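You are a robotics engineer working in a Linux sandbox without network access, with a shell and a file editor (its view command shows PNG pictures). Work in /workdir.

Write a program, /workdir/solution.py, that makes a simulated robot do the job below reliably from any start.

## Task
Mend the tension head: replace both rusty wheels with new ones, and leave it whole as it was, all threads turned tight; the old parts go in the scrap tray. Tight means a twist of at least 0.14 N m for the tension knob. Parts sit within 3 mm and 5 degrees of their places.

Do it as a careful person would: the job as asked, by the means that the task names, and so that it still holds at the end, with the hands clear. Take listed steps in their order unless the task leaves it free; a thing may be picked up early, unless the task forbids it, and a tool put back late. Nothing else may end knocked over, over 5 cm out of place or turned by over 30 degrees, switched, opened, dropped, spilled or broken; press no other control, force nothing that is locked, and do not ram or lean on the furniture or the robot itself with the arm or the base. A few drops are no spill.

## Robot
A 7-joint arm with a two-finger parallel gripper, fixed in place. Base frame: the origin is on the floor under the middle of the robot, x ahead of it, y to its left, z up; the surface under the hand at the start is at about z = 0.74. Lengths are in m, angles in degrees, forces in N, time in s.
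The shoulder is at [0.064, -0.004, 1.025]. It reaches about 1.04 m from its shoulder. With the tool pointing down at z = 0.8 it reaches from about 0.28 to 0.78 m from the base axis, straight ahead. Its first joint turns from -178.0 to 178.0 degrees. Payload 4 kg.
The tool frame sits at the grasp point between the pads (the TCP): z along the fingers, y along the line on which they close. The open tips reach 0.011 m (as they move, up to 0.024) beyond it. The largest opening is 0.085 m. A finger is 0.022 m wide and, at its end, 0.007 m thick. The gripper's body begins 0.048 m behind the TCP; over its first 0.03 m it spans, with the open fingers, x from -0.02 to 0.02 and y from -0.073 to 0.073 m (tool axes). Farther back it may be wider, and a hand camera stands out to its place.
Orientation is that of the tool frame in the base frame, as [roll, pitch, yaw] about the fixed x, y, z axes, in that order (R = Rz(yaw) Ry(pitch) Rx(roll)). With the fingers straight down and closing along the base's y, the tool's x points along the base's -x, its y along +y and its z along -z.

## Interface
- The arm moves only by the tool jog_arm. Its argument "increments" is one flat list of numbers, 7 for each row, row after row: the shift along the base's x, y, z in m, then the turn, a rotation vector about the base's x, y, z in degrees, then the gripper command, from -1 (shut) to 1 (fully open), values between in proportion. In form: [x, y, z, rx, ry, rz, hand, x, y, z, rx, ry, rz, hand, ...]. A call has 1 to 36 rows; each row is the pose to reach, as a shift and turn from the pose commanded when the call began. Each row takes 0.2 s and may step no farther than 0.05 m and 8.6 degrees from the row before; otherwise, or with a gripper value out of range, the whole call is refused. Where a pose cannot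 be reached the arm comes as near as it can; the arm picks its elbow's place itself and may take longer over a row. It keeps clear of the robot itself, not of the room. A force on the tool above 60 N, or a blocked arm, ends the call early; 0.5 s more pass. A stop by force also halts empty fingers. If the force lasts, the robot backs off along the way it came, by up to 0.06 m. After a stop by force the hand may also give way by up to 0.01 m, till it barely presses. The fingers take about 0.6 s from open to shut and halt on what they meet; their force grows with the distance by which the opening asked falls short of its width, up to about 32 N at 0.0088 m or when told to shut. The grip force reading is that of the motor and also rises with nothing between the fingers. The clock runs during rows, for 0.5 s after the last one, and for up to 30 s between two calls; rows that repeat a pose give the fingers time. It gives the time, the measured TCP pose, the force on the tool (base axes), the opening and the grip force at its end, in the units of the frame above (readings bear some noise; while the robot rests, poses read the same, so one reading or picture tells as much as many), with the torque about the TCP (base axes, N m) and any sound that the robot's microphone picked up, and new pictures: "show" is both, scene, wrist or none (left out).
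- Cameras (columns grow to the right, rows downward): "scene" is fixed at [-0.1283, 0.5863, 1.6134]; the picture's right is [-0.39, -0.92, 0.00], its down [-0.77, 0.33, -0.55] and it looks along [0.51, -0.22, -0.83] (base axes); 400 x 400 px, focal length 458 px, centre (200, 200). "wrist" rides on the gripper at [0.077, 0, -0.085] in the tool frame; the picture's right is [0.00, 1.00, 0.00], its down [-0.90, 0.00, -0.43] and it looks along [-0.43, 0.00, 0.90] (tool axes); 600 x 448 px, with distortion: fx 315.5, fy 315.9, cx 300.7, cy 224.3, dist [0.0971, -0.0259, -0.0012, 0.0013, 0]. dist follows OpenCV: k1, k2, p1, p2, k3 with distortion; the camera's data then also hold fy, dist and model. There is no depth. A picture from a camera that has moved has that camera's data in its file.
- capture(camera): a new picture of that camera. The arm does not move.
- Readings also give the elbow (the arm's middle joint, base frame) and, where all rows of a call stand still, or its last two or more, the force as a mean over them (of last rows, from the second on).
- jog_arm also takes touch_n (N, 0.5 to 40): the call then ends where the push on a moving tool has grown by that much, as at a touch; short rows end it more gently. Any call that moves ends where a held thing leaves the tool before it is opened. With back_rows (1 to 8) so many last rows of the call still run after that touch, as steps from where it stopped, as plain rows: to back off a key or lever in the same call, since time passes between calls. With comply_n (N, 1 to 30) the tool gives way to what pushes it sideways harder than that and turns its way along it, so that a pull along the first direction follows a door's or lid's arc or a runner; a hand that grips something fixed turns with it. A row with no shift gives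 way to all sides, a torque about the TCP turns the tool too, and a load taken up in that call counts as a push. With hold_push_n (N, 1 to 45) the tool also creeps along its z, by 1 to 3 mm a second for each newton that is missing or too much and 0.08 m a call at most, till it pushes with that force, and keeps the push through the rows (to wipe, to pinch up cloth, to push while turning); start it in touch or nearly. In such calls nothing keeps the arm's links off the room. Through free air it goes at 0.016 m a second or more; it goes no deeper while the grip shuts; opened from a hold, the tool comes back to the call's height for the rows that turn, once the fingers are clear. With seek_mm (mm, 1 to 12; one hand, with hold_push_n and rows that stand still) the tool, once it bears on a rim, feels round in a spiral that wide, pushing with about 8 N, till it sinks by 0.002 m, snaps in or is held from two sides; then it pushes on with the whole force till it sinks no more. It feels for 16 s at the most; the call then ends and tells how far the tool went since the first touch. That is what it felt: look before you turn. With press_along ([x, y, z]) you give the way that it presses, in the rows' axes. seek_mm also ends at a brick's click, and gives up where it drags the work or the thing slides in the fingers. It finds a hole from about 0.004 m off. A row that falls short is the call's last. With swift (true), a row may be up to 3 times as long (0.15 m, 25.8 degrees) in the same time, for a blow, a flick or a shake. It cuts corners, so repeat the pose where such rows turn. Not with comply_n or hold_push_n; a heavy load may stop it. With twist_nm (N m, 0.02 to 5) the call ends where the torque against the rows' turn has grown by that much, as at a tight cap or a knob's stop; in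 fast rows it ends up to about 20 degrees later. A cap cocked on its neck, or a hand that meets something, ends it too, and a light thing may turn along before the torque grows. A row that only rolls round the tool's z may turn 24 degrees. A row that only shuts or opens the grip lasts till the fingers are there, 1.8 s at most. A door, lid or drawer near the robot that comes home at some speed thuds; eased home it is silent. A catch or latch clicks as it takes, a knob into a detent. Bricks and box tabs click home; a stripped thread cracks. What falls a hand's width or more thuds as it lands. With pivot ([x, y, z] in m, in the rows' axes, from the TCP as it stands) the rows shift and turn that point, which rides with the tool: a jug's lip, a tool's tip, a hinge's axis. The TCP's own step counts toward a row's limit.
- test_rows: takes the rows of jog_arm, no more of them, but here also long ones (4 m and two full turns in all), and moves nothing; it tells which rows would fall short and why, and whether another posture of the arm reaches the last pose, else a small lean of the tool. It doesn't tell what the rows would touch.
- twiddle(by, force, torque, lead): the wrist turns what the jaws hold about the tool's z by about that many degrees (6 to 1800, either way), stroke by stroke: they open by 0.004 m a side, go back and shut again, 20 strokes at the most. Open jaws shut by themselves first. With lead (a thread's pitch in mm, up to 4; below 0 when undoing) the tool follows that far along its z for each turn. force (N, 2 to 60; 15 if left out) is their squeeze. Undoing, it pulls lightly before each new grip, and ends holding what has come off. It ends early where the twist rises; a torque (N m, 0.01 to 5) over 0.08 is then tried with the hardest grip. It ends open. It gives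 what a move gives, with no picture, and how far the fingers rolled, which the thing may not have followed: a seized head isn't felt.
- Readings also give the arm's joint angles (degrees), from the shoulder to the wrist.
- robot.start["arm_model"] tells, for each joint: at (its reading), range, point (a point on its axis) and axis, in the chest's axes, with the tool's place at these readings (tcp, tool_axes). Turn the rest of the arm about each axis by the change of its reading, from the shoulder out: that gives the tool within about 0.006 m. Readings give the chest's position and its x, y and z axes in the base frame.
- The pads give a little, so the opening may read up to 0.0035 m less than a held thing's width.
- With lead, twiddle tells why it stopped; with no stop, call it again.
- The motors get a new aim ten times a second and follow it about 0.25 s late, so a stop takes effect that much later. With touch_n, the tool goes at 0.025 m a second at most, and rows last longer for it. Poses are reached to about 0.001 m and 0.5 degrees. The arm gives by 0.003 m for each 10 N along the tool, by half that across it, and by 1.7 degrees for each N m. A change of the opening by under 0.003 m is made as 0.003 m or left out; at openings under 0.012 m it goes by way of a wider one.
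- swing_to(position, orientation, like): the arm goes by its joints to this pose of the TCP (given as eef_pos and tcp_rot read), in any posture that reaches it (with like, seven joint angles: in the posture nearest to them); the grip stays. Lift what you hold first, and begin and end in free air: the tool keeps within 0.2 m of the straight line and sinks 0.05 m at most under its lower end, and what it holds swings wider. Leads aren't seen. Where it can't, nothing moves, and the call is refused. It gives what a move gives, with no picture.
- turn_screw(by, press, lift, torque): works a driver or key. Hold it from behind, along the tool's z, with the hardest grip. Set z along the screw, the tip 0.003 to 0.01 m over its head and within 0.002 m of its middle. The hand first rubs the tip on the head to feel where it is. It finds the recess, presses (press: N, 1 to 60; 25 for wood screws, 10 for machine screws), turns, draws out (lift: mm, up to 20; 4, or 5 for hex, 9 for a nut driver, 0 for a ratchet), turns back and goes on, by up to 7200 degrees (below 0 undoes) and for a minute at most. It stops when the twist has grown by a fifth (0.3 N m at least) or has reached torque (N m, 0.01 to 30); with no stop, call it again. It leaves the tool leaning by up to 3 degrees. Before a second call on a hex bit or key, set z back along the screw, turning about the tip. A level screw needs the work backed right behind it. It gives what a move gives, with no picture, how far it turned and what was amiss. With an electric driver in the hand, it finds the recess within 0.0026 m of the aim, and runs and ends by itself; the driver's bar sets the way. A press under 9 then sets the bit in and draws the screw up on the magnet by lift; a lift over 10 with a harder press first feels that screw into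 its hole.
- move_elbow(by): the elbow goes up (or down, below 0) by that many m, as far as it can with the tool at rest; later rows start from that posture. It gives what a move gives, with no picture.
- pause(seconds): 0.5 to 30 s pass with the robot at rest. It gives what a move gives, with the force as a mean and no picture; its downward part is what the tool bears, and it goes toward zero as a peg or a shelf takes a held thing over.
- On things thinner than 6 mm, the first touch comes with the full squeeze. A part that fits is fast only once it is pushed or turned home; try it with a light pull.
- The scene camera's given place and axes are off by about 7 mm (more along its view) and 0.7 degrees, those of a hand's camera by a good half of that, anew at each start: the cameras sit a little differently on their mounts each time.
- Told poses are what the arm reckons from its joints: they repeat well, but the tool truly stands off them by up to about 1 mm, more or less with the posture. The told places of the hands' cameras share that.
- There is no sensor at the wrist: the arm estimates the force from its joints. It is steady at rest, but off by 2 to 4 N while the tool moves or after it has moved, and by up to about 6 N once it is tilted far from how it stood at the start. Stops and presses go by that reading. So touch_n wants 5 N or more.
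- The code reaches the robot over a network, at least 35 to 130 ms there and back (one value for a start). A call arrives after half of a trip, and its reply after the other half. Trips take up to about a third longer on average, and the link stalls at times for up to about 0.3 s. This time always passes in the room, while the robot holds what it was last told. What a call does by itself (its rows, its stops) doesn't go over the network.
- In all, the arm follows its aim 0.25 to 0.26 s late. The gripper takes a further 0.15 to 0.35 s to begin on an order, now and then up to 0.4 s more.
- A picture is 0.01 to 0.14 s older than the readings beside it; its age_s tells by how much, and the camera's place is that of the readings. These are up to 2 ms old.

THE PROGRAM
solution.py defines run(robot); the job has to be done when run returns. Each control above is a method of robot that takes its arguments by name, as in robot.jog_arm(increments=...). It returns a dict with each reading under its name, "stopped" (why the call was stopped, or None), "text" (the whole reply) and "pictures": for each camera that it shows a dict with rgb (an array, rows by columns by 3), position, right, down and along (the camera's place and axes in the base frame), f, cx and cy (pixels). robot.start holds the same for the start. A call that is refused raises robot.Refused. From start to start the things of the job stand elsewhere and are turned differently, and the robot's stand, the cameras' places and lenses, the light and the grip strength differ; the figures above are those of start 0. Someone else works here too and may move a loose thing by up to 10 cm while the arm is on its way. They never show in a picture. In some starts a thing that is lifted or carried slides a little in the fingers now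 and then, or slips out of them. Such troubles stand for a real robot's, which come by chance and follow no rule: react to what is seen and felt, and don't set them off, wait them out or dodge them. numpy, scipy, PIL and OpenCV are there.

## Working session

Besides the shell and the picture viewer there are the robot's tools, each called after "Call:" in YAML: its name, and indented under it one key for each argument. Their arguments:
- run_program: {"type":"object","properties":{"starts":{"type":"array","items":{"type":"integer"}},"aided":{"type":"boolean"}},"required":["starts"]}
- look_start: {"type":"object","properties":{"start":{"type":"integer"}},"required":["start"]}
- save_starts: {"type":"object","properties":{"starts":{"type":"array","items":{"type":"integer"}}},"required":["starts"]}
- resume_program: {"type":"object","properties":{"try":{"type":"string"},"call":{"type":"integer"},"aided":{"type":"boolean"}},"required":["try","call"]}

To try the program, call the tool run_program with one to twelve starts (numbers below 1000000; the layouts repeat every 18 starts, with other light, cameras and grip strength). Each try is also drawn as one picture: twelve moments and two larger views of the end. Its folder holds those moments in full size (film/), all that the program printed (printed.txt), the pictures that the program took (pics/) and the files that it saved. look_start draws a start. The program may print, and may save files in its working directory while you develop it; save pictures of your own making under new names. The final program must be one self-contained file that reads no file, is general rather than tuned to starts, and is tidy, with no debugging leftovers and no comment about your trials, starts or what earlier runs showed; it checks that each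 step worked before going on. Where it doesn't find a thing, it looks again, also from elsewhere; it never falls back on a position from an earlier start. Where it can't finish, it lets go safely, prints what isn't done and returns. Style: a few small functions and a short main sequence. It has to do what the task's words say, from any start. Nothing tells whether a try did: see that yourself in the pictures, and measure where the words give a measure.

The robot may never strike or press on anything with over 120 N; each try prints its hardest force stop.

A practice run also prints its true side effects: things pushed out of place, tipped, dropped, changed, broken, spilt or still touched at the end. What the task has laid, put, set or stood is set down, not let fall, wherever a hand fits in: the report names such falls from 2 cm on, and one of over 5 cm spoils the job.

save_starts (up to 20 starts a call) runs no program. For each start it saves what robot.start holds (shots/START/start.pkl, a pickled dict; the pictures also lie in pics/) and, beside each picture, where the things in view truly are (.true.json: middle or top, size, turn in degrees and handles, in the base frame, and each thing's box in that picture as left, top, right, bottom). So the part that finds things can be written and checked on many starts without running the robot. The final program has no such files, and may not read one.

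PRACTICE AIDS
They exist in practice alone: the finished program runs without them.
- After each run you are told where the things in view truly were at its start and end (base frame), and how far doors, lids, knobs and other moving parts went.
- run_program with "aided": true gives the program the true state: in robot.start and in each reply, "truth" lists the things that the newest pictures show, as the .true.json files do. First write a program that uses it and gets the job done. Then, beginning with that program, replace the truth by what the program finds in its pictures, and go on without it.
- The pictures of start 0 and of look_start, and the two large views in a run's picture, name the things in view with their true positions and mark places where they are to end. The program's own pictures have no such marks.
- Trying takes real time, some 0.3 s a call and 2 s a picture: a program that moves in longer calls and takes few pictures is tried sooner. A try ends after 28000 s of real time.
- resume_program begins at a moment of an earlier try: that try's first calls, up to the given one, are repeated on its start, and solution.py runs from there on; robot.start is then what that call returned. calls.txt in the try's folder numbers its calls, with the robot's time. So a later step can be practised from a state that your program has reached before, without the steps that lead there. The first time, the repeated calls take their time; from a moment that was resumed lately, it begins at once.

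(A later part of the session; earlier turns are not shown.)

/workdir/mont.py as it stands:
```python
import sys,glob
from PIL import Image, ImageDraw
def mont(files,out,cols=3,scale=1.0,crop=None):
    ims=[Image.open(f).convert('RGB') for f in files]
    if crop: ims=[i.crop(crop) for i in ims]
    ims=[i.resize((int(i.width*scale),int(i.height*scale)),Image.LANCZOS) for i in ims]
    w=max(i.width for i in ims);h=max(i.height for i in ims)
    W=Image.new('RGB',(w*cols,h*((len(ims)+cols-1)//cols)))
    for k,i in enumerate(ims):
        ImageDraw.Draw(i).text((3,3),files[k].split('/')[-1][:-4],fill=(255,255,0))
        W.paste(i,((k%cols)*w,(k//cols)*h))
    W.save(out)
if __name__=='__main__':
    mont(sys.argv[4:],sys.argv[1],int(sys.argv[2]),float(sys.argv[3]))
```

Call:
run_program:
  starts: [2,3,5,7,8,9,10,11,13,14,16,17]
  aided: true

```text
start 2: the program ran to its end; ended at 1301 s after 377 calls; force stops 0; side effects: none; picture: runs/011_start2/film.png
truly, at the start (base frame, m): tension wheel middle [0.545, 0.311, 0.749], turned -161.0 degrees; pressure disc middle [0.295, 0.581, 0.803], turned -45.0 degrees; tension wheel middle [0.344, 0.533, 0.793], turned -45.0 degrees; pressure disc middle [0.344, 0.533, 0.803], turned -45.0 degrees; spring barrel middle [0.344, 0.533, 0.818], turned -45.0 degrees; tension wheel middle [0.571, 0.235, 0.749], turned -161.0 degrees; pressure disc middle [0.392, 0.485, 0.803], turned -45.0 degrees; spring barrel middle [0.392, 0.485, 0.818], turned -45.0 degrees; tension wheel middle [0.44, 0.437, 0.793], turned -45.0 degrees; pressure disc middle [0.44, 0.437, 0.803], turned -45.0 degrees; spring barrel middle [0.44, 0.437, 0.818], turned -45.0 degrees; tension knob middle [0.295, 0.581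, 0.838], turned -45.0 degrees; tension knob middle [0.344, 0.533, 0.838], turned -45.0 degrees; tension knob middle [0.392, 0.485, 0.838], turned -45.0 degrees; tension knob middle [0.44, 0.437, 0.838], turned -45.0 degrees; rusty wheel middle [0.295, 0.581, 0.793], turned -45.0 degrees
truly, at the end (base frame, m): tension wheel middle [0.295, 0.581, 0.793], turned -161.0 degrees; pressure disc middle [0.295, 0.581, 0.803], turned -45.0 degrees; tension wheel middle [0.344, 0.533, 0.793], turned -45.0 degrees; pressure disc middle [0.344, 0.533, 0.803], turned -45.0 degrees; tension wheel middle [0.391, 0.485, 0.793], turned -160.0 degrees; pressure disc middle [0.391, 0.485, 0.803], turned -30.0 degrees; spring barrel middle [0.391, 0.485, 0.818], turned -45.0 degrees; tension wheel middle [0.44, 0.437, 0.793], turned -45.0 degrees; pressure disc middle [0.44, 0.437, 0.803], turned -45.0 degrees; spring barrel middle [0.44, 0.437, 0.818], turned -45.0 degrees; tension knob middle [0.295, 0.581, 0.838], turned -45.0 degrees; tension knob middle [0.344, 0.533, 0.838], turned -45.0 degrees; tension knob middle [0.392, 0.485, 0.839], turned -44.0 degrees; tension knob middle [0.44, 0.437, 0.838], turned -45.0 degrees; rusty wheel middle [0.178, 0.676, 0.749], turned -46.0 degrees; rusty wheel middle [0.183, 0.733, 0.749], turned -45.0 degrees
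wheel replaced; its knob bears a twist of 0.67 N m
wheel replaced; its knob bears a twist of 0.27 N m

start 3: the program ran to its end; ended at 1335 s after 394 calls; force stops 0; side effects: none; picture: runs/011_start3/film.png
truly, at the start (base frame, m): tension wheel middle [0.602, 0.216, 0.749], turned -137.0 degrees; pressure disc middle [0.366, 0.511, 0.803], turned -45.0 degrees; spring barrel middle [0.366, 0.511, 0.818], turned -45.0 degrees; tension wheel middle [0.414, 0.463, 0.793], turned -45.0 degrees; pressure disc middle [0.414, 0.463, 0.803], turned -45.0 degrees; spring barrel middle [0.414, 0.463, 0.818], turned -45.0 degrees; tension wheel middle [0.656, 0.158, 0.749], turned -137.0 degrees; pressure disc middle [0.462, 0.414, 0.803], turned -45.0 degrees; spring barrel middle [0.462, 0.414, 0.818], turned -45.0 degrees; tension wheel middle [0.51, 0.366, 0.793], turned -45.0 degrees; pressure disc middle [0.51, 0.366, 0.803], turned -45.0 degrees; spring barrel middle [0.51, 0.366, 0.818], turned -45.0 degrees; tension knob middle [0.366, 0.511, 0.838], turned -45.0 degrees; tension knob middle [0.414, 0.463, 0.838], turned -45.0 degrees; tension knob middle [0.462, 0.414, 0.838], turned -45.0 degrees; tension knob middle [0.51, 0.366, 0.838], turned -45.0 degrees
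truly, at the end (base frame, m): tension wheel middle [0.414, 0.463, 0.793], turned -45.0 degrees; pressure disc middle [0.414, 0.463, 0.803], turned -45.0 degrees; spring barrel middle [0.414, 0.463, 0.818], turned -45.0 degrees; tension wheel middle [0.463, 0.415, 0.793], turned -137.0 degrees; pressure disc middle [0.462, 0.415, 0.803], turned -45.0 degrees; spring barrel middle [0.463, 0.414, 0.818], turned -45.0 degrees; tension wheel middle [0.51, 0.366, 0.793], turned -45.0 degrees; pressure disc middle [0.51, 0.366, 0.803], turned -45.0 degrees; spring barrel middle [0.51, 0.366, 0.818], turned -45.0 degrees; tension knob middle [0.414, 0.463, 0.838], turned -45.0 degrees; tension knob middle [0.462, 0.414, 0.839], turned -29.0 degrees; tension knob middle [0.51, 0.366, 0.838], turned -45.0 degrees; rusty wheel middle [0.249, 0.607, 0.749], turned -45.0 degrees; rusty wheel middle [0.208, 0.652, 0.749], turned -45.0 degrees; tension scrap top [0.24, 0.637, 0.744], turned -45.0 degrees; tension head leaflet middle [0.658, 0.555, 0.873], turned -27.0 degrees
wheel replaced; its knob bears a twist of 0.31 N m
wheel replaced; its knob bears a twist of 0.32 N m

start 5: the program ran to its end; ended at 1339 s after 381 calls; force stops 0; side effects: none; picture: runs/011_start5/film.png
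truly, at the start (base frame, m): tension wheel middle [0.659, 0.24, 0.749], turned -99.0 degrees; pressure disc middle [0.437, 0.511, 0.803], turned -45.0 degrees; tension wheel middle [0.485, 0.463, 0.793], turned -45.0 degrees; pressure disc middle [0.485, 0.463, 0.803], turned -45.0 degrees; tension wheel middle [0.738, 0.228, 0.749], turned -99.0 degrees; pressure disc middle [0.533, 0.414, 0.803], turned -45.0 degrees; tension wheel middle [0.581, 0.366, 0.793], turned -45.0 degrees; pressure disc middle [0.581, 0.366, 0.803], turned -45.0 degrees; spring barrel middle [0.581, 0.366, 0.818], turned -45.0 degrees; tension knob middle [0.437, 0.511, 0.838], turned -45.0 degrees; tension knob middle [0.485, 0.463, 0.838], turned -45.0 degrees; tension knob middle [0.533, 0.414, 0.838], turned -45.0 degrees; tension knob middle [0.581, 0.366, 0.838], turned -45.0 degrees; rusty wheel middle [0.437, 0.511, 0.793], turned -45.0 degrees; rusty wheel middle [0.533, 0.414, 0.793], turned -45.0 degrees; tension scrap top [0.311, 0.636, 0.744], turned -45.0 degrees
truly, at the end (base frame, m): tension wheel middle [0.436, 0.511, 0.793], turned -99.0 degrees; pressure disc middle [0.437, 0.511, 0.803], turned -45.0 degrees; tension wheel middle [0.485, 0.463, 0.793], turned -45.0 degrees; pressure disc middle [0.485, 0.463, 0.803], turned -45.0 degrees; tension wheel middle [0.534, 0.415, 0.793], turned 111.0 degrees; pressure disc middle [0.533, 0.414, 0.803], turned -45.0 degrees; spring barrel middle [0.533, 0.414, 0.818], turned -46.0 degrees; tension wheel middle [0.581, 0.366, 0.793], turned -45.0 degrees; pressure disc middle [0.581, 0.366, 0.803], turned -45.0 degrees; spring barrel middle [0.581, 0.366, 0.818], turned -45.0 degrees; tension knob middle [0.437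, 0.511, 0.838], turned -31.0 degrees; tension knob middle [0.485, 0.463, 0.838], turned -45.0 degrees; tension knob middle [0.533, 0.414, 0.838], turned -30.0 degrees; tension knob middle [0.581, 0.366, 0.838], turned -45.0 degrees; rusty wheel middle [0.321, 0.593, 0.749], turned -45.0 degrees; rusty wheel middle [0.278, 0.635, 0.749], turned -45.0 degrees
wheel replaced; its knob bears a twist of 0.28 N m
wheel replaced; its knob bears a twist of 0.35 N m

start 7: the program ran to its end; ended at 391 s after 119 calls; force stops 0; side effects: tension rusty0 was dropped, not set down; picture: runs/011_start7/film.png
truly, at the start (base frame, m): tension wheel middle [0.588, 0.134, 0.749], turned -106.0 degrees; pressure disc middle [0.402, 0.475, 0.803], turned -45.0 degrees; spring barrel middle [0.402, 0.475, 0.818], turned -45.0 degrees; tension wheel middle [0.45, 0.427, 0.793], turned -45.0 degrees; pressure disc middle [0.45, 0.427, 0.803], turned -45.0 degrees; spring barrel middle [0.45, 0.427, 0.818], turned -45.0 degrees; tension wheel middle [0.665, 0.113, 0.749], turned -106.0 degrees; pressure disc middle [0.498, 0.379, 0.803], turned -45.0 degrees; spring barrel middle [0.498, 0.379, 0.818], turned -45.0 degrees; tension wheel middle [0.546, 0.331, 0.793], turned -45.0 degrees; pressure disc middle [0.546, 0.331, 0.803], turned -45.0 degrees; spring barrel middle [0.546, 0.331, 0.818], turned -45.0 degrees; tension knob middle [0.402, 0.475, 0.838], turned -45.0 degrees; tension knob middle [0.45, 0.427, 0.838], turned -45.0 degrees; tension knob middle [0.498, 0.379, 0.838], turned -45.0 degrees; tension knob middle [0.546, 0.331, 0.838], turned -45.0 degrees
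truly, at the end (base frame, m): tension wheel middle [0.588, 0.134, 0.749], turned -106.0 degrees; pressure disc middle [0.287, 0.447, 0.745], turned -45.0 degrees; spring barrel middle [0.268, 0.398, 0.75], turned -45.0 degrees; tension wheel middle [0.45, 0.427, 0.793], turned -45.0 degrees; pressure disc middle [0.45, 0.427, 0.803], turned -45.0 degrees; spring barrel middle [0.45, 0.427, 0.818], turned -45.0 degrees; tension wheel middle [0.665, 0.113, 0.749], turned -106.0 degrees; pressure disc middle [0.498, 0.379, 0.803], turned -45.0 degrees; spring barrel middle [0.498, 0.379, 0.818], turned -45.0 degrees; tension wheel middle [0.546, 0.331, 0.793], turned -45.0 degrees; pressure disc middle [0.546, 0.331, 0.803], turned -45.0 degrees; spring barrel middle [0.546, 0.331, 0.818], turned -45.0 degrees; tension knob middle [0.319, 0.403, 0.75], turned -46.0 degrees; tension knob middle [0.45, 0.427, 0.838], turned -45.0 degrees; tension knob middle [0.498, 0.379, 0.838], turned -45.0 degrees; tension knob middle [0.546, 0.331, 0.838], turned -45.0 degrees
the rusty wheel slipped out; trying again
not done: no rusty wheel was found

start 8: the program ran to its end; ended at 1311 s after 506 calls; force stops 1, the hardest at 197 N; side effects: none; picture: runs/011_start8/film.png
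truly, at the start (base frame, m): tension wheel middle [0.609, 0.038, 0.749], turned -100.0 degrees; tension wheel middle [0.45, 0.356, 0.793], turned -45.0 degrees; tension wheel middle [0.688, 0.024, 0.749], turned -100.0 degrees; pressure disc middle [0.498, 0.308, 0.803], turned -45.0 degrees; spring barrel middle [0.498, 0.308, 0.818], turned -45.0 degrees; tension wheel middle [0.546, 0.26, 0.793], turned -45.0 degrees; pressure disc middle [0.546, 0.26, 0.803], turned -45.0 degrees; spring barrel middle [0.546, 0.26, 0.818], turned -45.0 degrees; tension knob middle [0.402, 0.405, 0.838], turned -45.0 degrees; tension knob middle [0.45, 0.356, 0.838], turned -45.0 degrees; tension knob middle [0.498, 0.308, 0.838], turned -45.0 degrees; tension knob middle [0.546, 0.26, 0.838], turned -45.0 degrees; rusty wheel middle [0.402, 0.405, 0.793], turned -45.0 degrees; rusty wheel middle [0.498, 0.308, 0.793], turned -45.0 degrees; tension scrap top [0.276, 0.53, 0.744], turned -45.0 degrees; spares tray middle [0.65, 0.041, 0.744], turned -10.0 degrees
truly, at the end (base frame, m): tension wheel middle [0.401, 0.404, 0.793], turned -100.0 degrees; tension wheel middle [0.45, 0.356, 0.793], turned -45.0 degrees; tension wheel middle [0.497, 0.309, 0.793], turned -100.0 degrees; pressure disc middle [0.497, 0.308, 0.803], turned -76.0 degrees; spring barrel middle [0.365, 0.231, 0.75], turned -45.0 degrees; tension wheel middle [0.546, 0.26, 0.793], turned -45.0 degrees; pressure disc middle [0.546, 0.26, 0.803], turned -45.0 degrees; spring barrel middle [0.546, 0.26, 0.818], turned -45.0 degrees; tension knob middle [0.402, 0.405, 0.838], turned -46.0 degrees; tension knob middle [0.45, 0.356, 0.838], turned -45.0 degrees; tension knob middle [0.415, 0.235, 0.75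], turned -45.0 degrees; tension knob middle [0.546, 0.26, 0.838], turned -45.0 degrees; rusty wheel middle [0.283, 0.498, 0.749], turned -45.0 degrees; rusty wheel middle [0.242, 0.541, 0.749], turned -45.0 degrees; tension scrap top [0.275, 0.53, 0.744], turned -45.0 degrees; tension head leaflet middle [0.654, 0.565, 0.873], turned -46.0 degrees
the pressure disc slipped out; trying again
wheel replaced; its knob bears a twist of 0.34 N m
the pressure disc slipped out; trying again
the pressure disc slipped out; trying again
the pressure disc slipped out; trying again
the pressure disc slipped out; trying again
the pressure disc slipped out; trying again
the pressure disc slipped out; trying again
the pressure disc slipped out; trying again
not done: the pressure disc could not be put on

start 9: the program ran to its end; ended at 816 s after 326 calls; force stops 0; side effects: none; picture: runs/011_start9/film.png
truly, at the start (base frame, m): tension wheel middle [0.576, 0.412, 0.749], turned -118.0 degrees; pressure disc middle [0.295, 0.581, 0.803], turned -45.0 degrees; tension wheel middle [0.344, 0.533, 0.793], turned -45.0 degrees; pressure disc middle [0.344, 0.533, 0.803], turned -45.0 degrees; spring barrel middle [0.344, 0.533, 0.818], turned -45.0 degrees; tension wheel middle [0.647, 0.375, 0.749], turned -118.0 degrees; pressure disc middle [0.392, 0.485, 0.803], turned -45.0 degrees; spring barrel middle [0.392, 0.485, 0.818], turned -45.0 degrees; tension wheel middle [0.44, 0.437, 0.793], turned -45.0 degrees; pressure disc middle [0.44, 0.437, 0.803], turned -45.0 degrees; spring barrel middle [0.44, 0.437, 0.818], turned -45.0 degrees; tension knob middle [0.295, 0.581, 0.838], turned -45.0 degrees; tension knob middle [0.344, 0.533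, 0.838], turned -45.0 degrees; tension knob middle [0.392, 0.485, 0.838], turned -45.0 degrees; tension knob middle [0.44, 0.437, 0.838], turned -45.0 degrees; rusty wheel middle [0.295, 0.581, 0.793], turned -45.0 degrees
truly, at the end (base frame, m): tension wheel middle [0.295, 0.582, 0.793], turned 26.0 degrees; pressure disc middle [0.296, 0.582, 0.803], turned -46.0 degrees; spring barrel middle [0.296, 0.582, 0.818], turned -45.0 degrees; tension wheel middle [0.344, 0.533, 0.793], turned -45.0 degrees; pressure disc middle [0.344, 0.533, 0.803], turned -45.0 degrees; tension wheel middle [0.647, 0.375, 0.749], turned -118.0 degrees; pressure disc middle [0.392, 0.485, 0.803], turned -45.0 degrees; tension wheel middle [0.44, 0.437, 0.793], turned -45.0 degrees; pressure disc middle [0.44, 0.437, 0.803], turned -45.0 degrees; tension knob middle [0.13, 0.58, 0.753], turned -137.0 degrees; tension knob middle [0.344, 0.533, 0.838], turned -45.0 degrees; tension knob middle [0.392, 0.485, 0.838], turned -45.0 degrees; tension knob middle [0.44, 0.437, 0.838], turned -45.0 degrees; rusty wheel middle [0.178, 0.678, 0.749], turned -45.0 degrees; rusty wheel middle [0.392, 0.485, 0.793], turned -45.0 degrees; tension scrap top [0.17, 0.707, 0.744], turned -45.0 degrees
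the tension knob slipped out; trying again
taking a new hold of the tension knob
taking a new hold of the tension knob
taking a new hold of the tension knob
the tension knob slipped out; trying again
the fingers did not close on the tension knob; looking again
the fingers did not close on the tension knob; looking again
the fingers did not close on the tension knob; looking again
the fingers did not close on the tension knob; looking again
the fingers did not close on the tension knob; looking again
not done: the tension knob could not be picked up

start 10: the program ran to its end; ended at 1374 s after 395 calls; force stops 0; side effects: none; picture: runs/011_start10/film.png
truly, at the start (base frame, m): tension wheel middle [0.7, 0.143, 0.749], turned -140.0 degrees; pressure disc middle [0.402, 0.405, 0.803], turned -45.0 degrees; spring barrel middle [0.402, 0.405, 0.818], turned -45.0 degrees; tension wheel middle [0.45, 0.356, 0.793], turned -45.0 degrees; pressure disc middle [0.45, 0.356, 0.803], turned -45.0 degrees; spring barrel middle [0.45, 0.356, 0.818], turned -45.0 degrees; tension wheel middle [0.752, 0.082, 0.749], turned -140.0 degrees; pressure disc middle [0.498, 0.308, 0.803], turned -45.0 degrees; spring barrel middle [0.498, 0.308, 0.818], turned -45.0 degrees; tension wheel middle [0.546, 0.26, 0.793], turned -45.0 degrees; pressure disc middle [0.546, 0.26, 0.803], turned -45.0 degrees; spring barrel middle [0.546, 0.26, 0.818], turned -45.0 degrees; tension knob middle [0.402, 0.405, 0.838], turned -45.0 degrees; tension knob middle [0.45, 0.356, 0.838], turned -45.0 degrees; tension knob middle [0.498, 0.308, 0.838], turned -45.0 degrees; tension knob middle [0.546, 0.26, 0.838], turned -45.0 degrees
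truly, at the end (base frame, m): tension wheel middle [0.401, 0.404, 0.793], turned 63.0 degrees; pressure disc middle [0.401, 0.404, 0.803], turned -45.0 degrees; spring barrel middle [0.401, 0.404, 0.818], turned -45.0 degrees; tension wheel middle [0.45, 0.356, 0.793], turned -45.0 degrees; pressure disc middle [0.45, 0.356, 0.803], turned -45.0 degrees; spring barrel middle [0.45, 0.356, 0.818], turned -45.0 degrees; tension wheel middle [0.498, 0.308, 0.793], turned 73.0 degrees; pressure disc middle [0.497, 0.308, 0.803], turned -77.0 degrees; spring barrel middle [0.497, 0.308, 0.818], turned -45.0 degrees; tension wheel middle [0.546, 0.26, 0.793], turned -45.0 degrees; pressure disc middle [0.546, 0.26, 0.803], turned -45.0 degrees; spring barrel middle [0.546, 0.26, 0.818], turned -45.0 degrees; tension knob middle [0.402, 0.405, 0.838], turned -46.0 degrees; tension knob middle [0.45, 0.356, 0.838], turned -45.0 degrees; tension knob middle [0.498, 0.308, 0.838], turned -31.0 degrees; tension knob middle [0.546, 0.26, 0.838], turned -45.0 degrees
wheel replaced; its knob bears a twist of 0.29 N m
wheel replaced; its knob bears a twist of 0.25 N m

start 11: the program ran to its end; ended at 1358 s after 400 calls; force stops 0; side effects: none; picture: runs/011_start11/film.png
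truly, at the start (base frame, m): tension wheel middle [0.66, 0.166, 0.749], turned -110.0 degrees; pressure disc middle [0.402, 0.475, 0.803], turned -45.0 degrees; spring barrel middle [0.402, 0.475, 0.818], turned -45.0 degrees; tension wheel middle [0.45, 0.427, 0.793], turned -45.0 degrees; pressure disc middle [0.45, 0.427, 0.803], turned -45.0 degrees; spring barrel middle [0.45, 0.427, 0.818], turned -45.0 degrees; tension wheel middle [0.735, 0.139, 0.749], turned -110.0 degrees; pressure disc middle [0.498, 0.379, 0.803], turned -45.0 degrees; spring barrel middle [0.498, 0.379, 0.818], turned -45.0 degrees; tension wheel middle [0.546, 0.331, 0.793], turned -45.0 degrees; pressure disc middle [0.546, 0.331, 0.803], turned -45.0 degrees; spring barrel middle [0.546, 0.331, 0.818], turned -45.0 degrees; tension knob middle [0.402, 0.475, 0.838], turned -45.0 degrees; tension knob middle [0.45, 0.427, 0.838], turned -45.0 degrees; tension knob middle [0.498, 0.379, 0.838], turned -45.0 degrees; tension knob middle [0.546, 0.331, 0.838], turned -45.0 degrees
truly, at the end (base frame, m): tension wheel middle [0.402, 0.476, 0.793], turned -111.0 degrees; pressure disc middle [0.402, 0.475, 0.803], turned -45.0 degrees; tension wheel middle [0.45, 0.427, 0.793], turned -45.0 degrees; tension wheel middle [0.498, 0.38, 0.793], turned -118.0 degrees; pressure disc middle [0.498, 0.379, 0.803], turned -45.0 degrees; spring barrel middle [0.498, 0.379, 0.818], turned -45.0 degrees; tension wheel middle [0.546, 0.331, 0.793], turned -45.0 degrees; pressure disc middle [0.546, 0.331, 0.803], turned -45.0 degrees; spring barrel middle [0.546, 0.331, 0.818], turned -45.0 degrees; tension knob middle [0.402, 0.475, 0.838], turned -46.0 degrees; tension knob middle [0.45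, 0.427, 0.838], turned -45.0 degrees; tension knob middle [0.498, 0.379, 0.838], turned -31.0 degrees; tension knob middle [0.546, 0.331, 0.838], turned -45.0 degrees; rusty wheel middle [0.276, 0.565, 0.749], turned -46.0 degrees; rusty wheel middle [0.235, 0.609, 0.749], turned -45.0 degrees; tension scrap top [0.273, 0.597, 0.744], turned -46.0 degrees
wheel replaced; its knob bears a twist of 0.46 N m
wheel replaced; its knob bears a twist of 0.32 N m

start 13: the program ran to its end; ended at 1402 s after 428 calls; force stops 0; side effects: none; picture: runs/011_start13/film.png
truly, at the start (base frame, m): tension wheel middle [0.442, 0.191, 0.749], turned -130.0 degrees; pressure disc middle [0.331, 0.475, 0.803], turned -45.0 degrees; spring barrel middle [0.331, 0.475, 0.818], turned -45.0 degrees; tension wheel middle [0.379, 0.427, 0.793], turned -45.0 degrees; pressure disc middle [0.379, 0.427, 0.803], turned -45.0 degrees; spring barrel middle [0.379, 0.427, 0.818], turned -45.0 degrees; tension wheel middle [0.503, 0.139, 0.749], turned -130.0 degrees; pressure disc middle [0.427, 0.379, 0.803], turned -45.0 degrees; spring barrel middle [0.427, 0.379, 0.818], turned -45.0 degrees; tension wheel middle [0.475, 0.331, 0.793], turned -45.0 degrees; pressure disc middle [0.475, 0.331, 0.803], turned -45.0 degrees; spring barrel middle [0.475, 0.331, 0.818], turned -45.0 degrees; tension knob middle [0.331, 0.475, 0.838], turned -45.0 degrees; tension knob middle [0.379, 0.427, 0.838], turned -45.0 degrees; tension knob middle [0.427, 0.379, 0.838], turned -45.0 degrees; tension knob middle [0.475, 0.331, 0.838], turned -45.0 degrees
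truly, at the end (base frame, m): tension wheel middle [0.427, 0.379, 0.793], turned -131.0 degrees; pressure disc middle [0.331, 0.475, 0.803], turned -46.0 degrees; spring barrel middle [0.33, 0.475, 0.818], turned -45.0 degrees; tension wheel middle [0.379, 0.427, 0.793], turned -45.0 degrees; pressure disc middle [0.379, 0.427, 0.803], turned -45.0 degrees; spring barrel middle [0.379, 0.427, 0.818], turned -45.0 degrees; tension wheel middle [0.33, 0.475, 0.793], turned -129.0 degrees; pressure disc middle [0.427, 0.379, 0.803], turned -77.0 degrees; spring barrel middle [0.427, 0.379, 0.818], turned -27.0 degrees; tension wheel middle [0.475, 0.331, 0.793], turned -45.0 degrees; pressure disc middle [0.475, 0.331, 0.803], turned -45.0 degrees; spring barrel middle [0.475, 0.331, 0.818], turned -45.0 degrees; tension knob middle [0.331, 0.475, 0.838], turned -31.0 degrees; tension knob middle [0.379, 0.427, 0.838], turned -45.0 degrees; tension knob middle [0.427, 0.379, 0.838], turned -31.0 degrees; tension knob middle [0.475, 0.331, 0.838], turned -45.0 degrees
wheel replaced; its knob bears a twist of 0.37 N m
the rusty wheel slipped out; trying again
the fingers did not get down round the rusty wheel; looking again
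wheel replaced; its knob bears a twist of 0.27 N m

start 14: the program ran to its end; ended at 1314 s after 376 calls; force stops 0; side effects: none; picture: runs/011_start14/film.png
truly, at the start (base frame, m): tension wheel middle [0.451, 0.281, 0.749], turned -133.0 degrees; pressure disc middle [0.402, 0.546, 0.803], turned -45.0 degrees; tension wheel middle [0.45, 0.498, 0.793], turned -45.0 degrees; pressure disc middle [0.45, 0.498, 0.803], turned -45.0 degrees; spring barrel middle [0.45, 0.498, 0.818], turned -45.0 degrees; tension wheel middle [0.509, 0.226, 0.749], turned -133.0 degrees; pressure disc middle [0.498, 0.45, 0.803], turned -45.0 degrees; spring barrel middle [0.498, 0.45, 0.818], turned -45.0 degrees; tension wheel middle [0.546, 0.402, 0.793], turned -45.0 degrees; pressure disc middle [0.546, 0.402, 0.803], turned -45.0 degrees; spring barrel middle [0.546, 0.402, 0.818], turned -45.0 degrees; tension knob middle [0.402, 0.546, 0.838], turned -45.0 degrees; tension knob middle [0.45, 0.498, 0.838], turned -45.0 degrees; tension knob middle [0.498, 0.45, 0.838], turned -45.0 degrees; tension knob middle [0.546, 0.402, 0.838], turned -45.0 degrees; rusty wheel middle [0.402, 0.546, 0.793], turned -45.0 degrees
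truly, at the end (base frame, m): tension wheel middle [0.498, 0.449, 0.793], turned -133.0 degrees; pressure disc middle [0.402, 0.546, 0.803], turned -45.0 degrees; tension wheel middle [0.45, 0.498, 0.793], turned -45.0 degrees; pressure disc middle [0.45, 0.498, 0.803], turned -45.0 degrees; tension wheel middle [0.402, 0.546, 0.793], turned -133.0 degrees; pressure disc middle [0.497, 0.45, 0.803], turned -45.0 degrees; spring barrel middle [0.497, 0.45, 0.818], turned -45.0 degrees; tension wheel middle [0.546, 0.402, 0.793], turned -45.0 degrees; pressure disc middle [0.546, 0.402, 0.803], turned -45.0 degrees; spring barrel middle [0.546, 0.402, 0.818], turned -45.0 degrees; tension knob middle [0.402, 0.546, 0.838], turned -46.0 degrees; tension knob middle [0.45, 0.498, 0.838], turned -45.0 degrees; tension knob middle [0.498, 0.45, 0.838], turned -46.0 degrees; tension knob middle [0.546, 0.402, 0.838], turned -45.0 degrees; rusty wheel middle [0.279, 0.633, 0.749], turned -44.0 degrees; rusty wheel middle [0.234, 0.673, 0.749], turned -44.0 degrees
wheel replaced; its knob bears a twist of 0.26 N m
wheel replaced; its knob bears a twist of 0.65 N m

start 16: the program ran to its end; ended at 1339 s after 385 calls; force stops 0; side effects: none; picture: runs/011_start16/film.png
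truly, at the start (base frame, m): tension wheel middle [0.558, 0.345, 0.749], turned -154.0 degrees; pressure disc middle [0.295, 0.581, 0.803], turned -45.0 degrees; spring barrel middle [0.295, 0.581, 0.818], turned -45.0 degrees; tension wheel middle [0.344, 0.533, 0.793], turned -45.0 degrees; pressure disc middle [0.344, 0.533, 0.803], turned -45.0 degrees; spring barrel middle [0.344, 0.533, 0.818], turned -45.0 degrees; tension wheel middle [0.593, 0.274, 0.749], turned -154.0 degrees; pressure disc middle [0.392, 0.485, 0.803], turned -45.0 degrees; spring barrel middle [0.392, 0.485, 0.818], turned -45.0 degrees; tension wheel middle [0.44, 0.437, 0.793], turned -45.0 degrees; pressure disc middle [0.44, 0.437, 0.803], turned -45.0 degrees; spring barrel middle [0.44, 0.437, 0.818], turned -45.0 degrees; tension knob middle [0.295, 0.581, 0.838], turned -45.0 degrees; tension knob middle [0.344, 0.533, 0.838], turned -45.0 degrees; tension knob middle [0.392, 0.485, 0.838], turned -45.0 degrees; tension knob middle [0.44, 0.437, 0.838], turned -45.0 degrees
truly, at the end (base frame, m): tension wheel middle [0.392, 0.485, 0.793], turned 173.0 degrees; tension wheel middle [0.344, 0.533, 0.793], turned -45.0 degrees; pressure disc middle [0.392, 0.485, 0.803], turned -76.0 degrees; spring barrel middle [0.392, 0.485, 0.818], turned -45.0 degrees; tension wheel middle [0.44, 0.437, 0.793], turned -45.0 degrees; pressure disc middle [0.44, 0.437, 0.803], turned -45.0 degrees; spring barrel middle [0.44, 0.437, 0.818], turned -45.0 degrees; tension knob middle [0.344, 0.533, 0.838], turned -45.0 degrees; tension knob middle [0.392, 0.485, 0.838], turned -46.0 degrees; tension knob middle [0.44, 0.437, 0.838], turned -45.0 degrees; rusty wheel middle [0.179,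 0.677, 0.749], turned -45.0 degrees; rusty wheel middle [0.133, 0.717, 0.749], turned -45.0 degrees; tension scrap top [0.169, 0.707, 0.744], turned -45.0 degrees; spares tray middle [0.584, 0.314, 0.744], turned -64.0 degrees; tension head leaflet middle [0.591, 0.725, 0.873], turned -37.0 degrees; scrap tray middle [0.169, 0.707, 0.755], turned -45.0 degrees
the new wheel slipped out; trying again
wheel replaced; its knob bears a twist of 0.43 N m
wheel replaced; its knob bears a twist of 0.52 N m

start 17: the program ran to its end; ended at 1308 s after 380 calls; force stops 0; side effects: none; picture: runs/011_start17/film.png
truly, at the start (base frame, m): tension wheel middle [0.56, 0.233, 0.749], turned -138.0 degrees; pressure disc middle [0.295, 0.511, 0.803], turned -45.0 degrees; spring barrel middle [0.295, 0.511, 0.818], turned -45.0 degrees; tension wheel middle [0.344, 0.463, 0.793], turned -45.0 degrees; pressure disc middle [0.344, 0.463, 0.803], turned -45.0 degrees; spring barrel middle [0.344, 0.463, 0.818], turned -45.0 degrees; tension wheel middle [0.613, 0.174, 0.749], turned -138.0 degrees; pressure disc middle [0.392, 0.414, 0.803], turned -45.0 degrees; spring barrel middle [0.392, 0.414, 0.818], turned -45.0 degrees; tension wheel middle [0.44, 0.366, 0.793], turned -45.0 degrees; pressure disc middle [0.44, 0.366, 0.803], turned -45.0 degrees; spring barrel middle [0.44, 0.366, 0.818], turned -45.0 degrees; tension knob middle [0.295, 0.511, 0.838], turned -45.0 degrees; tension knob middle [0.344, 0.463, 0.838], turned -45.0 degrees; tension knob middle [0.392, 0.414, 0.838], turned -45.0 degrees; tension knob middle [0.44, 0.366, 0.838], turned -45.0 degrees
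truly, at the end (base frame, m): tension wheel middle [0.295, 0.511, 0.793], turned -138.0 degrees; pressure disc middle [0.296, 0.51, 0.803], turned -45.0 degrees; tension wheel middle [0.344, 0.463, 0.793], turned -45.0 degrees; pressure disc middle [0.344, 0.463, 0.803], turned -45.0 degrees; tension wheel middle [0.391, 0.414, 0.793], turned -138.0 degrees; pressure disc middle [0.392, 0.414, 0.803], turned -76.0 degrees; spring barrel middle [0.391, 0.414, 0.818], turned -45.0 degrees; tension wheel middle [0.44, 0.366, 0.793], turned -45.0 degrees; pressure disc middle [0.44, 0.366, 0.803], turned -45.0 degrees; spring barrel middle [0.44, 0.366, 0.818], turned -45.0 degrees; tension knob middle [0.295, 0.511, 0.838], turned -46.0 degrees; tension knob middle [0.344, 0.463, 0.838], turned -45.0 degrees; tension knob middle [0.392, 0.414, 0.838], turned -46.0 degrees; tension knob middle [0.44, 0.366, 0.838], turned -45.0 degrees; rusty wheel middle [0.181, 0.603, 0.749], turned -46.0 degrees; rusty wheel middle [0.189, 0.659, 0.749], turned -46.0 degrees
wheel replaced; its knob bears a twist of 0.46 N m
wheel replaced; its knob bears a twist of 0.38 N m
```

```bash
cd /workdir; cat > show.sh <<'E'
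#!/bin/bash
# show.sh run from to
sed -n "$2,$3p" runs/$1/trace.txt | sed -e 's/jog_arm//' -e 's/ j=[^ ]*//' -e 's/the commanded pose now.*//' -e 's/ Mz=[^ ]*//' | cut -c1-${4:-230}
E
chmod +x show.sh; grep -n "PRINT\|RAISED" runs/011_start8/trace.txt | head -30; grep -n "stopped" runs/011_start8/trace.txt | grep -v "as much as\|twist at" | cut -c1-400
```

```text
259:PRINT the pressure disc slipped out; trying again
360:PRINT wheel replaced; its knob bears a twist of 0.34 N m
652:PRINT the pressure disc slipped out; trying again
685:PRINT the pressure disc slipped out; trying again
718:PRINT the pressure disc slipped out; trying again
749:< pick_up RAISED Slipped('the pressure disc slipped out')
750:PRINT the pressure disc slipped out; trying again
783:PRINT the pressure disc slipped out; trying again
816:PRINT the pressure disc slipped out; trying again
849:PRINT the pressure disc slipped out; trying again
859:< put_on RAISED Trouble('the pressure disc could not be put on')
860:< mend RAISED Trouble('the pressure disc could not be put on')
861:PRINT not done: the pressure disc could not be put on
41:   #27 twiddle{'by': -720, 'lead': np.float64(-1.0), 'force': 60} t=263.0 p=[0.4012, 0.4047, 0.8659] r=[-180.0, -0.1, -115.6] F=[1.6, -1.9, -1.2] Mz=-0.05 w=0.0255 j=82.7,161.1 fingers rolled: -180.0 strokes: 2 stopped: it has come off its thread and is still held
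258:   #150 jog_arm t=437.4 p=[0.3694, 0.4485, 0.8611] r=[177.5, -0.1, 135.1] F=[1.0, -2.3, -1.0] Mz=0.11 w=0.0 j=83.0,58.5 stopped in row 4: the held thing left the tool; the commanded pose is now the measured one
388:   #224 twiddle{'by': -720, 'lead': np.float64(-1.0), 'force': 60} t=927.4 p=[0.4972, 0.3082, 0.8654] r=[-179.9, 0.2, -124.9] F=[-0.5, -1.4, -1.7] Mz=-0.06 w=0.0255 j=81.8,167.6 fingers rolled: -180.0 strokes: 2 stopped: it has come off its thread and is still held
651:   #379 jog_arm t=1145.6 p=[0.3648, 0.4439, 0.7769] r=[-178.9, -1.6, 135.2] F=[1.1, 2.7, 2.5] Mz=0.05 w=0.0 j=84.2,54.0 stops so far: 1, the hardest at 197 N stopped in row 2: the force on the tool passed its limit at 197 N (the readings are from after the stop); the commanded pose is now the measured one
684:   #399 jog_arm t=1171.1 p=[0.3696, 0.4488, 0.8521] r=[177.0, -0.5, 135.2] F=[2.3, -2.8, 0.0] Mz=0.07 w=0.0 j=84.1,55.2 stops so far: 1, the hardest at 197 N stopped in row 3: the held thing left the tool; the commanded pose is now the measured one
717:   #419 jog_arm t=1197.0 p=[0.3659, 0.4413, 0.8473] r=[179.4, 0.1, 134.8] F=[1.7, -2.9, 1.2] Mz=0.08 w=0.0 j=83.2,55.9 stops so far: 1, the hardest at 197 N stopped in row 3: the held thing left the tool; the commanded pose is now the measured one
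748:   #438 jog_arm t=1221.8 p=[0.3653, 0.4403, 0.8039] r=[179.8, 0.0, 135.2] F=[1.5, -1.9, -0.3] Mz=-0.04 w=0.0 j=85.2,55.9 stops so far: 1, the hardest at 197 N stopped in row 4: the held thing left the tool; the commanded pose is now the measured one
782:   #458 jog_arm t=1248.2 p=[0.3651, 0.4396, 0.86] r=[179.5, 0.6, 135.1] F=[0.9, -1.3, 1.3] Mz=-0.09 w=0.0 j=82.7,58.4 stops so far: 1, the hardest at 197 N stopped in row 3: the held thing left the tool; the commanded pose is now the measured one
815:   #478 jog_arm t=1273.9 p=[0.3702, 0.4508, 0.8692] r=[176.7, -0.4, 134.7] F=[1.4, -0.9, 0.9] Mz=0.04 w=0.0 j=83.1,58.7 stops so far: 1, the hardest at 197 N stopped in row 4: the held thing left the tool; the commanded pose is now the measured one
848:   #498 jog_arm t=1301.3 p=[0.3657, 0.4415, 0.8584] r=[179.3, 0.4, 135.1] F=[0.5, -2.0, 0.6] Mz=0.11 w=0.0 j=82.8,59.9 stops so far: 1, the hardest at 197 N stopped in row 3: the held thing left the tool; the commanded pose is now the measured one
```

```bash
cd /workdir && ./show.sh 011_start8 232 275; echo ...; ./show.sh 011_start8 625 700
```

```text
   #138  t=425.5 p=[0.4014, 0.404, 0.8937] r=[179.8, 0.0, 135.0] F=[1.5, -2.9, -2.0] w=0.0408
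   #139 capture pressure disc[0.402, 0.404, 0.803]y-45.0t0
> sits_on pressure disc [0.4013, 0.4039] 0.798
< sits_on None
> pick_up pressure disc [0.4013, 0.4043, 0.74]
   #140  t=426.3 p=[0.4014, 0.404, 0.8937] r=[179.8, 0.0, 135.0] F=[1.6, -2.9, -2.1] w=0.0408
> locate pressure disc [0.4013, 0.4043, 0.74] ()
> hover_over pressure disc [0.4013, 0.4043, 0.74] ()
   #141  t=427.1 p=[0.4013, 0.4033, 0.8838] r=[179.9, 0.0, 135.0] F=[1.9, -1.9, 0.6] w=0.0408
   #142  t=427.9 p=[0.4015, 0.4041, 0.8841] r=[179.8, 0.0, 135.0] F=[1.5, -1.9, 0.2] w=0.0408
   #143 capture
> spot_part pressure disc [0.4013, 0.4043, 0.74] 0.12
< spot_part ([0.3651, 0.44, 0.74])
   #144  t=429.2 p=[0.3647, 0.4399, 0.8843] r=[-179.9, -0.1, 135.5] F=[2.4, -2.5, -0.3] w=0.0408
   #145 capture
> spot_part pressure disc [0.3651, 0.44, 0.74] 0.12
< spot_part ([0.3652, 0.4402, 0.74])
< hover_over ([0.3652, 0.4402, 0.74],135.0403)
< locate ([0.3652, 0.4402, 0.74],135.0403)
> close_on pressure disc [0.3652, 0.4402, 0.74] 135.0403
   #146  t=431.6 p=[0.3654, 0.4401, 0.7819] r=[-179.8, -0.2, 135.4] F=[0.4, -2.0, 0.3] w=0.0408
   #147 {'touch_n': 6} t=433.6 p=[0.365, 0.4396, 0.766] r=[-179.9, -0.3, 135.0] F=[0.5, -0.9, 1.9] w=0.0408
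   #148  t=434.7 p=[0.3657, 0.4403, 0.7659] r=[-179.9, -0.3, 135.0] F=[3.4, 0.4, 1.5] w=0.024
< close_on None
   #149  t=436.1 p=[0.366, 0.4404, 0.7662] r=[-179.1, -0.8, 135.0] F=[21.0, 20.5, -42.6] w=0.0237
< pick_up None
   #150  t=437.4 p=[0.3694, 0.4485, 0.8611] r=[177.5, -0.1, 135.1] F=[1.0, -2.3, -1.0] w=0.0 stopped in row 4: the held thing left the tool; the commanded pose is now the measured one
PRINT the pressure disc slipped out; trying again
   #151  t=438.7 p=[0.3688, 0.4489, 0.8618] r=[177.5, -0.1, 135.1] F=[1.7, -2.7, -1.2] w=0.0417
   #152  t=439.7 p=[0.369, 0.4489, 0.8838] r=[-180.0, -0.1, 135.2] F=[2.6, -1.1, -0.7] w=0.0417
   #153  t=440.5 p=[0.3693, 0.4488, 0.8947] r=[179.9, 0.0, 135.2] F=[2.5, -1.4, -1.4] w=0.0417
   #154  t=442.2 p=[0.4015, 0.4044, 0.8932] r=[-180.0, 0.0, 135.2] F=[2.1, -2.4, -1.3] w=0.0417
   #155 capture
> sits_on pressure disc [0.4013, 0.4039] 0.798
< sits_on [0.4017, 0.404]
< put_on None
> put_on spring barrel [0.4013, 0.4039] [0.2684, 0.3147, 0.74]
> pick_up spring barrel [0.2684, 0.3147, 0.74]
   #156  t=443.4 p=[0.4015, 0.4045, 0.8933] r=[-180.0, 0.0, 135.2] F=[2.2, -2.4, -1.4] w=0.0336
> locate spring barrel [0.2684, 0.3147, 0.74] ()
> hover_over spring barrel [0.2684, 0.3147, 0.74] ()
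   #157  t=444.9 p=[0.4014, 0.4038, 0.8852] r=[-180.0, 0.0, 135.2] F=[0.5, -1.7, -0.9] w=0.0336
   #158  t=446.7 p=[0.2687, 0.3143, 0.8843] r=[179.8, 0.0, 135.2] F=[2.7, -1.1, 0.1] w=0.0336
   #159 capture
...
< hover_over None
   #364  t=1120.9 p=[0.506, 0.1442, 0.8837] r=[179.9, 0.2, 135.1] F=[1.7, -2.4, -0.8] w=0.0411
   #365  t=1124.5 p=[0.1985, 0.4517, 0.8837] r=[-179.9, 0.3, 135.0] F=[1.1, -1.4, -0.3] w=0.0411
   #366  t=1125.6 p=[0.2484, 0.5009, 0.884] r=[180.0, -0.2, 135.0] F=[-1.0, -3.6, -0.8] w=0.0411
   #367  t=1128.7 p=[0.2484, 0.5009, 1.0446] r=[-179.8, -0.3, 44.9] F=[0.9, -2.3, -2.3] w=0.0411
   #368 capture
> spot_part pressure disc [0.2484, 0.501, 1.0206] 0.4 0.001
< spot_part ([0.3667, 0.4391, 0.74],[0.3697, 0.2175, 0.74])
> hover_over pressure disc [0.3667, 0.4391, 0.74] ()
   #369  t=1131.1 p=[0.2481, 0.5014, 0.8246] r=[179.9, 0.0, 45.1] F=[0.5, -2.7, 0.6] w=0.0411
   #370  t=1132.3 p=[0.1988, 0.4511, 0.8245] r=[179.9, -0.2, 45.1] F=[0.6, -1.3, 0.9] w=0.0411
   #371  t=1135.3 p=[0.2892, 0.3608, 0.8239] r=[179.9, 0.0, 135.0] F=[0.9, -1.8, -1.2] w=0.0411
   #372  t=1136.4 p=[0.2891, 0.3613, 0.8835] r=[179.8, 0.0, 134.9] F=[1.6, -2.9, -1.5] w=0.0411
   #373  t=1137.8 p=[0.3674, 0.4397, 0.8841] r=[180.0, 0.0, 135.0] F=[0.3, -2.3, -0.6] w=0.0411
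   #374 capture
> spot_part pressure disc [0.3667, 0.4391, 0.74] 0.12
< spot_part ([0.3649, 0.4403, 0.74])
< hover_over ([0.3649, 0.4403, 0.74],135.0403)
< locate ([0.3649, 0.4403, 0.74],135.0403)
> close_on pressure disc [0.3649, 0.4403, 0.74] 135.0403
   #375  t=1140.0 p=[0.3644, 0.4398, 0.7816] r=[179.9, 0.1, 134.9] F=[0.4, -2.5, -0.5] w=0.0411
   #376 {'touch_n': 6} t=1142.0 p=[0.3648, 0.4404, 0.7655] r=[179.9, 0.0, 135.0] F=[1.0, 0.0, 0.7] w=0.0411
   #377  t=1143.3 p=[0.3652, 0.4408, 0.7658] r=[179.8, 0.0, 135.0] F=[2.6, 1.9, 1.4] w=0.024
< close_on None
   #378  t=1144.7 p=[0.3658, 0.4408, 0.7665] r=[-179.0, -1.1, 135.1] F=[19.1, 19.2, -46.2] w=0.0237
< pick_up None
   #379  t=1145.6 p=[0.3648, 0.4439, 0.7769] r=[-178.9, -1.6, 135.2] F=[1.1, 2.7, 2.5] w=0.0 stops so far: 1, the hardest at 197 N stopped in row 2: the force on the tool passed its limit at 197 N (the readings are from after the 
PRINT the pressure disc slipped out; trying again
   #380  t=1147.2 p=[0.3632, 0.4408, 0.7708] r=[-178.4, -1.4, 135.1] F=[1.4, -2.3, -0.7] w=0.0411 stops so far: 1, the hardest at 197 N
   #381  t=1149.0 p=[0.3642, 0.4405, 0.8814] r=[179.7, 0.1, 135.1] F=[1.8, -1.8, -0.8] w=0.0411 stops so far: 1, the hardest at 197 N
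   #382  t=1149.7 p=[0.3643, 0.4399, 0.8931] r=[179.7, 0.1, 135.1] F=[0.4, -0.5, -2.4] w=0.0411 stops so far: 1, the hardest at 197 N
   #383  t=1151.2 p=[0.287, 0.3626, 0.8937] r=[179.9, -0.1, 135.1] F=[2.3, -1.3, -0.3] w=0.0411 stops so far: 1, the hardest at 197 N
   #384  t=1153.2 p=[0.4201, 0.2301, 0.8937] r=[-180.0, -0.3, 135.1] F=[0.6, -2.2, -0.5] w=0.0411 stops so far: 1, the hardest at 197 N
   #385  t=1154.6 p=[0.4975, 0.3082, 0.8936] r=[-179.8, -0.2, 135.1] F=[1.5, -0.1, 0.3] w=0.0411 stops so far: 1, the hardest at 197 N
   #386 capture
> sits_on pressure disc [0.4973, 0.308] 0.798
< sits_on None
> pick_up pressure disc [0.364, 0.444, 0.74]
   #387  t=1155.4 p=[0.4971, 0.3077, 0.8939] r=[180.0, -0.1, 135.1] F=[2.2, -1.2, 0.6] w=0.0411 stops so far: 1, the hardest at 197 N
> locate pressure disc [0.364, 0.444, 0.74] ()
> hover_over pressure disc [0.364, 0.444, 0.74] ()
   #388  t=1156.2 p=[0.4969, 0.3078, 0.8839] r=[180.0, -0.1, 135.1] F=[0.6, -2.0, 0.6] w=0.0411 stops so far: 1, the hardest at 197 N
   #389  t=1157.7 p=[0.42, 0.2301, 0.8843] r=[180.0, 0.1, 135.1] F=[1.6, -1.7, 0.1] w=0.0411 stops so far: 1, the hardest at 197 N
   #390  t=1158.7 p=[0.4197, 0.2307, 0.8235] r=[-179.9, 0.0, 135.1] F=[1.5, -1.5, 1.4] w=0.0411 stops so far: 1, the hardest at 197 N
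   #391  t=1160.6 p=[0.2852, 0.3652, 0.8236] r=[-179.9, 0.2, 135.1] F=[0.8, -2.9, -0.5] w=0.0411 stops so far: 1, the hardest at 197 N
   #392  t=1161.6 p=[0.2856, 0.3649, 0.8845] r=[180.0, 0.1, 135.1] F=[1.2, -3.2, -1.0] w=0.0411 stops so far: 1, the hardest at 197 N
   #393  t=1163.0 p=[0.3646, 0.4438, 0.8835] r=[-179.7, 0.0, 135.1] F=[0.5, -3.6, 0.1] w=0.0411 stops so far: 1, the hardest at 197 N
   #394 capture
> spot_part pressure disc [0.364, 0.444, 0.74] 0.12
< spot_part ([0.3651, 0.4403, 0.74])
< hover_over ([0.3651, 0.4403, 0.74],135.0403)
< locate ([0.3651, 0.4403, 0.74],135.0403)
> close_on pressure disc [0.3651, 0.4403, 0.74] 135.0403
   #395  t=1165.2 p=[0.3647, 0.4404, 0.7815] r=[-179.8, 0.1, 135.1] F=[1.5, -1.9, 1.3] w=0.0411 stops so far: 1, the hardest at 197 N
   #396 {'touch_n': 6} t=1167.2 p=[0.365, 0.4404, 0.7658] r=[-179.9, 0.1, 135.1] F=[2.3, -4.2, 1.3] w=0.0411 stops so far: 1, the hardest at 197 N
   #397  t=1168.6 p=[0.3652, 0.4407, 0.7659] r=[-180.0, 0.1, 135.1] F=[3.2, -4.1, 3.2] w=0.024 stops so far: 1, the hardest at 197 N
< close_on None
   #398  t=1169.9 p=[0.366, 0.4406, 0.7665] r=[-178.8, -1.3, 135.1] F=[20.4, 18.7, -41.3] w=0.0237 stops so far: 1, the hardest at 197 N
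< pick_up None
   #399  t=1171.1 p=[0.3696, 0.4488, 0.8521] r=[177.0, -0.5, 135.2] F=[2.3, -2.8, 0.0] w=0.0 stops so far: 1, the hardest at 197 N stopped in row 3: the held thing left the tool; the commanded pose is now the measured one
PRINT the pressure disc slipped out; trying again
   #400  t=1172.3 p=[0.3694, 0.4492, 0.8517] r=[177.3, -0.4, 135.3] F=[0.4, -2.9, -0.2] w=0.0417 stops so far: 1, the hardest at 197 N
   #401  t=1173.4 p=[0.369, 0.4502, 0.8839] r=[-179.9, 0.3, 135.3] F=[-0.2, -2.3, 0.5] w=0.0417 stops so far: 1, the hardest at 197 N
   #402  t=1174.1 p=[0.3695, 0.4499, 0.8937] r=[-179.9, 0.3, 135.2] F=[1.6, -3.2, 0.1] w=0.0417 stops so far: 1, the hardest at 197 N
   #403  t=1175.7 p=[0.2848, 0.3647, 0.8935] r=[-180.0, -0.1, 135.2] F=[2.3, -2.1, -0.8] w=0.0417 stops so far: 1, the hardest at 197 N
   #404  t=1177.8 p=[0.4204, 0.2303, 0.8942] r=[-179.9, -0.2, 135.2] F=[1.4, -1.7, -0.4] w=0.0417 stops so far: 1, the hardest at 197 N
   #405  t=1179.2 p=[0.4974, 0.3081, 0.8927] r=[-179.7, -0.1, 135.2] F=[1.0, -3.5, -0.2] w=0.0417 stops so far: 1, the hardest at 197 N
   #406 capture
> sits_on pressure disc [0.4973, 0.308] 0.798
< sits_on None
> pick_up pressure disc [0.3703, 0.4498, 0.74]
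   #407  t=1180.0 p=[0.4974, 0.3081, 0.8941] r=[-179.9, -0.1, 135.2] F=[1.3, -2.5, -1.2] w=0.0417 stops so far: 1, the hardest at 197 N
> locate pressure disc [0.3703, 0.4498, 0.74] ()
> hover_over pressure disc [0.3703, 0.4498, 0.74] ()
   #408  t=1180.8 p=[0.4976, 0.3081, 0.884] r=[-179.8, -0.1, 135.3] F=[0.6, -1.8, 0.1] w=0.0417 stops so far: 1, the hardest at 197 N
   #409  t=1182.3 p=[0.4196, 0.2303, 0.8844] r=[179.8, 0.4, 135.2] F=[2.3, -1.8, 0.6] w=0.0417 stops so far: 1, the hardest at 197 N
```

```bash
cd /workdir && python3 mont.py m.png 3 0.8 runs/011_start8/c0139.png runs/011_start8/c0145.png runs/011_start8/c0155.png runs/011_start8/c0363.png runs/011_start8/c0368.png runs/011_start8/c0374.png; ./show.sh 011_start8 596 626 200
```

```text
< hover_over None
   #345  t=1092.7 p=[0.4696, 0.2795, 0.8843] r=[180.0, -0.2, 134.9] F=[1.8, -1.4, 0.0] w=0.0411
   #346  t=1095.6 p=[0.4698, 0.28, 1.0444] r=[180.0, -0.3, 45.2] F=[1.3, -1.1, -2.7] w=0.0411
   #347 capture
> spot_part pressure disc [0.4699, 0.2801, 1.0204] 0.4 0.001
< spot_part ()
   #348  t=1098.0 p=[0.4695, 0.2798, 0.8833] r=[180.0, 0.0, 45.3] F=[0.0, -2.0, -1.9] w=0.0411
   #349  t=1099.0 p=[0.4463, 0.303, 0.8843] r=[179.9, -0.1, 45.4] F=[0.3, -3.3, 0.8] w=0.0411
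   #350  t=1101.1 p=[0.4463, 0.3029, 1.0432] r=[180.0, -0.1, 45.3] F=[-0.2, -2.2, -0.1] w=0.0411
   #351 capture
> spot_part pressure disc [0.4463, 0.3029, 1.0192] 0.4 0.001
< spot_part ()
   #352  t=1104.0 p=[0.4462, 0.3031, 0.8843] r=[180.0, -0.1, 45.3] F=[1.8, -1.3, 0.3] w=0.0411
   #353  t=1105.2 p=[0.3966, 0.2534, 0.8843] r=[180.0, -0.2, 45.4] F=[1.8, -1.5, -1.5] w=0.0411
   #354  t=1107.7 p=[0.5957, 0.0562, 0.8837] r=[-179.8, -0.1, 45.4] F=[1.5, -2.8, -0.6] w=0.0411
   #355  t=1108.9 p=[0.6439, 0.1054, 0.8841] r=[180.0, 0.1, 45.4] F=[0.7, -2.9, -0.4] w=0.0411
   #356  t=1110.2 p=[0.6444, 0.1057, 1.0443] r=[180.0, 0.0, 45.0] F=[0.0, -3.9, -0.7] w=0.0411
   #357 capture
> spot_part pressure disc [0.6444, 0.1057, 1.0203] 0.4 0.001
< spot_part ([0.5836, 0.2216, 0.74])
> hover_over pressure disc [0.5836, 0.2216, 0.74] ()
   #358  t=1112.7 p=[0.6452, 0.1055, 0.8243] r=[-179.9, 0.1, 44.9] F=[1.0, -1.4, 0.1] w=0.0411
   #359  t=1113.8 p=[0.5948, 0.0565, 0.8239] r=[-179.9, -0.2, 45.0] F=[2.7, -2.5, 0.6] w=0.0411
   #360  t=1116.8 p=[0.5061, 0.1437, 0.8236] r=[179.7, 0.2, 135.2] F=[0.1, -3.2, -0.7] w=0.0411
   #361  t=1117.9 p=[0.5063, 0.1445, 0.8848] r=[-179.8, 0.2, 135.1] F=[1.6, -1.9, -2.2] w=0.0411
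   #362  t=1119.3 p=[0.5835, 0.222, 0.8838] r=[-179.7, 0.0, 135.1] F=[1.3, -3.0, -0.3] w=0.0411
   #363 capture
> spot_part pressure disc [0.5836, 0.2216, 0.74] 0.12
< spot_part ()
< hover_over None
   #364  t=1120.9 p=[0.506, 0.1442, 0.8837] r=[179.9, 0.2, 135.1] F=[1.7, -2.4, -0.8] w=0.0411
```

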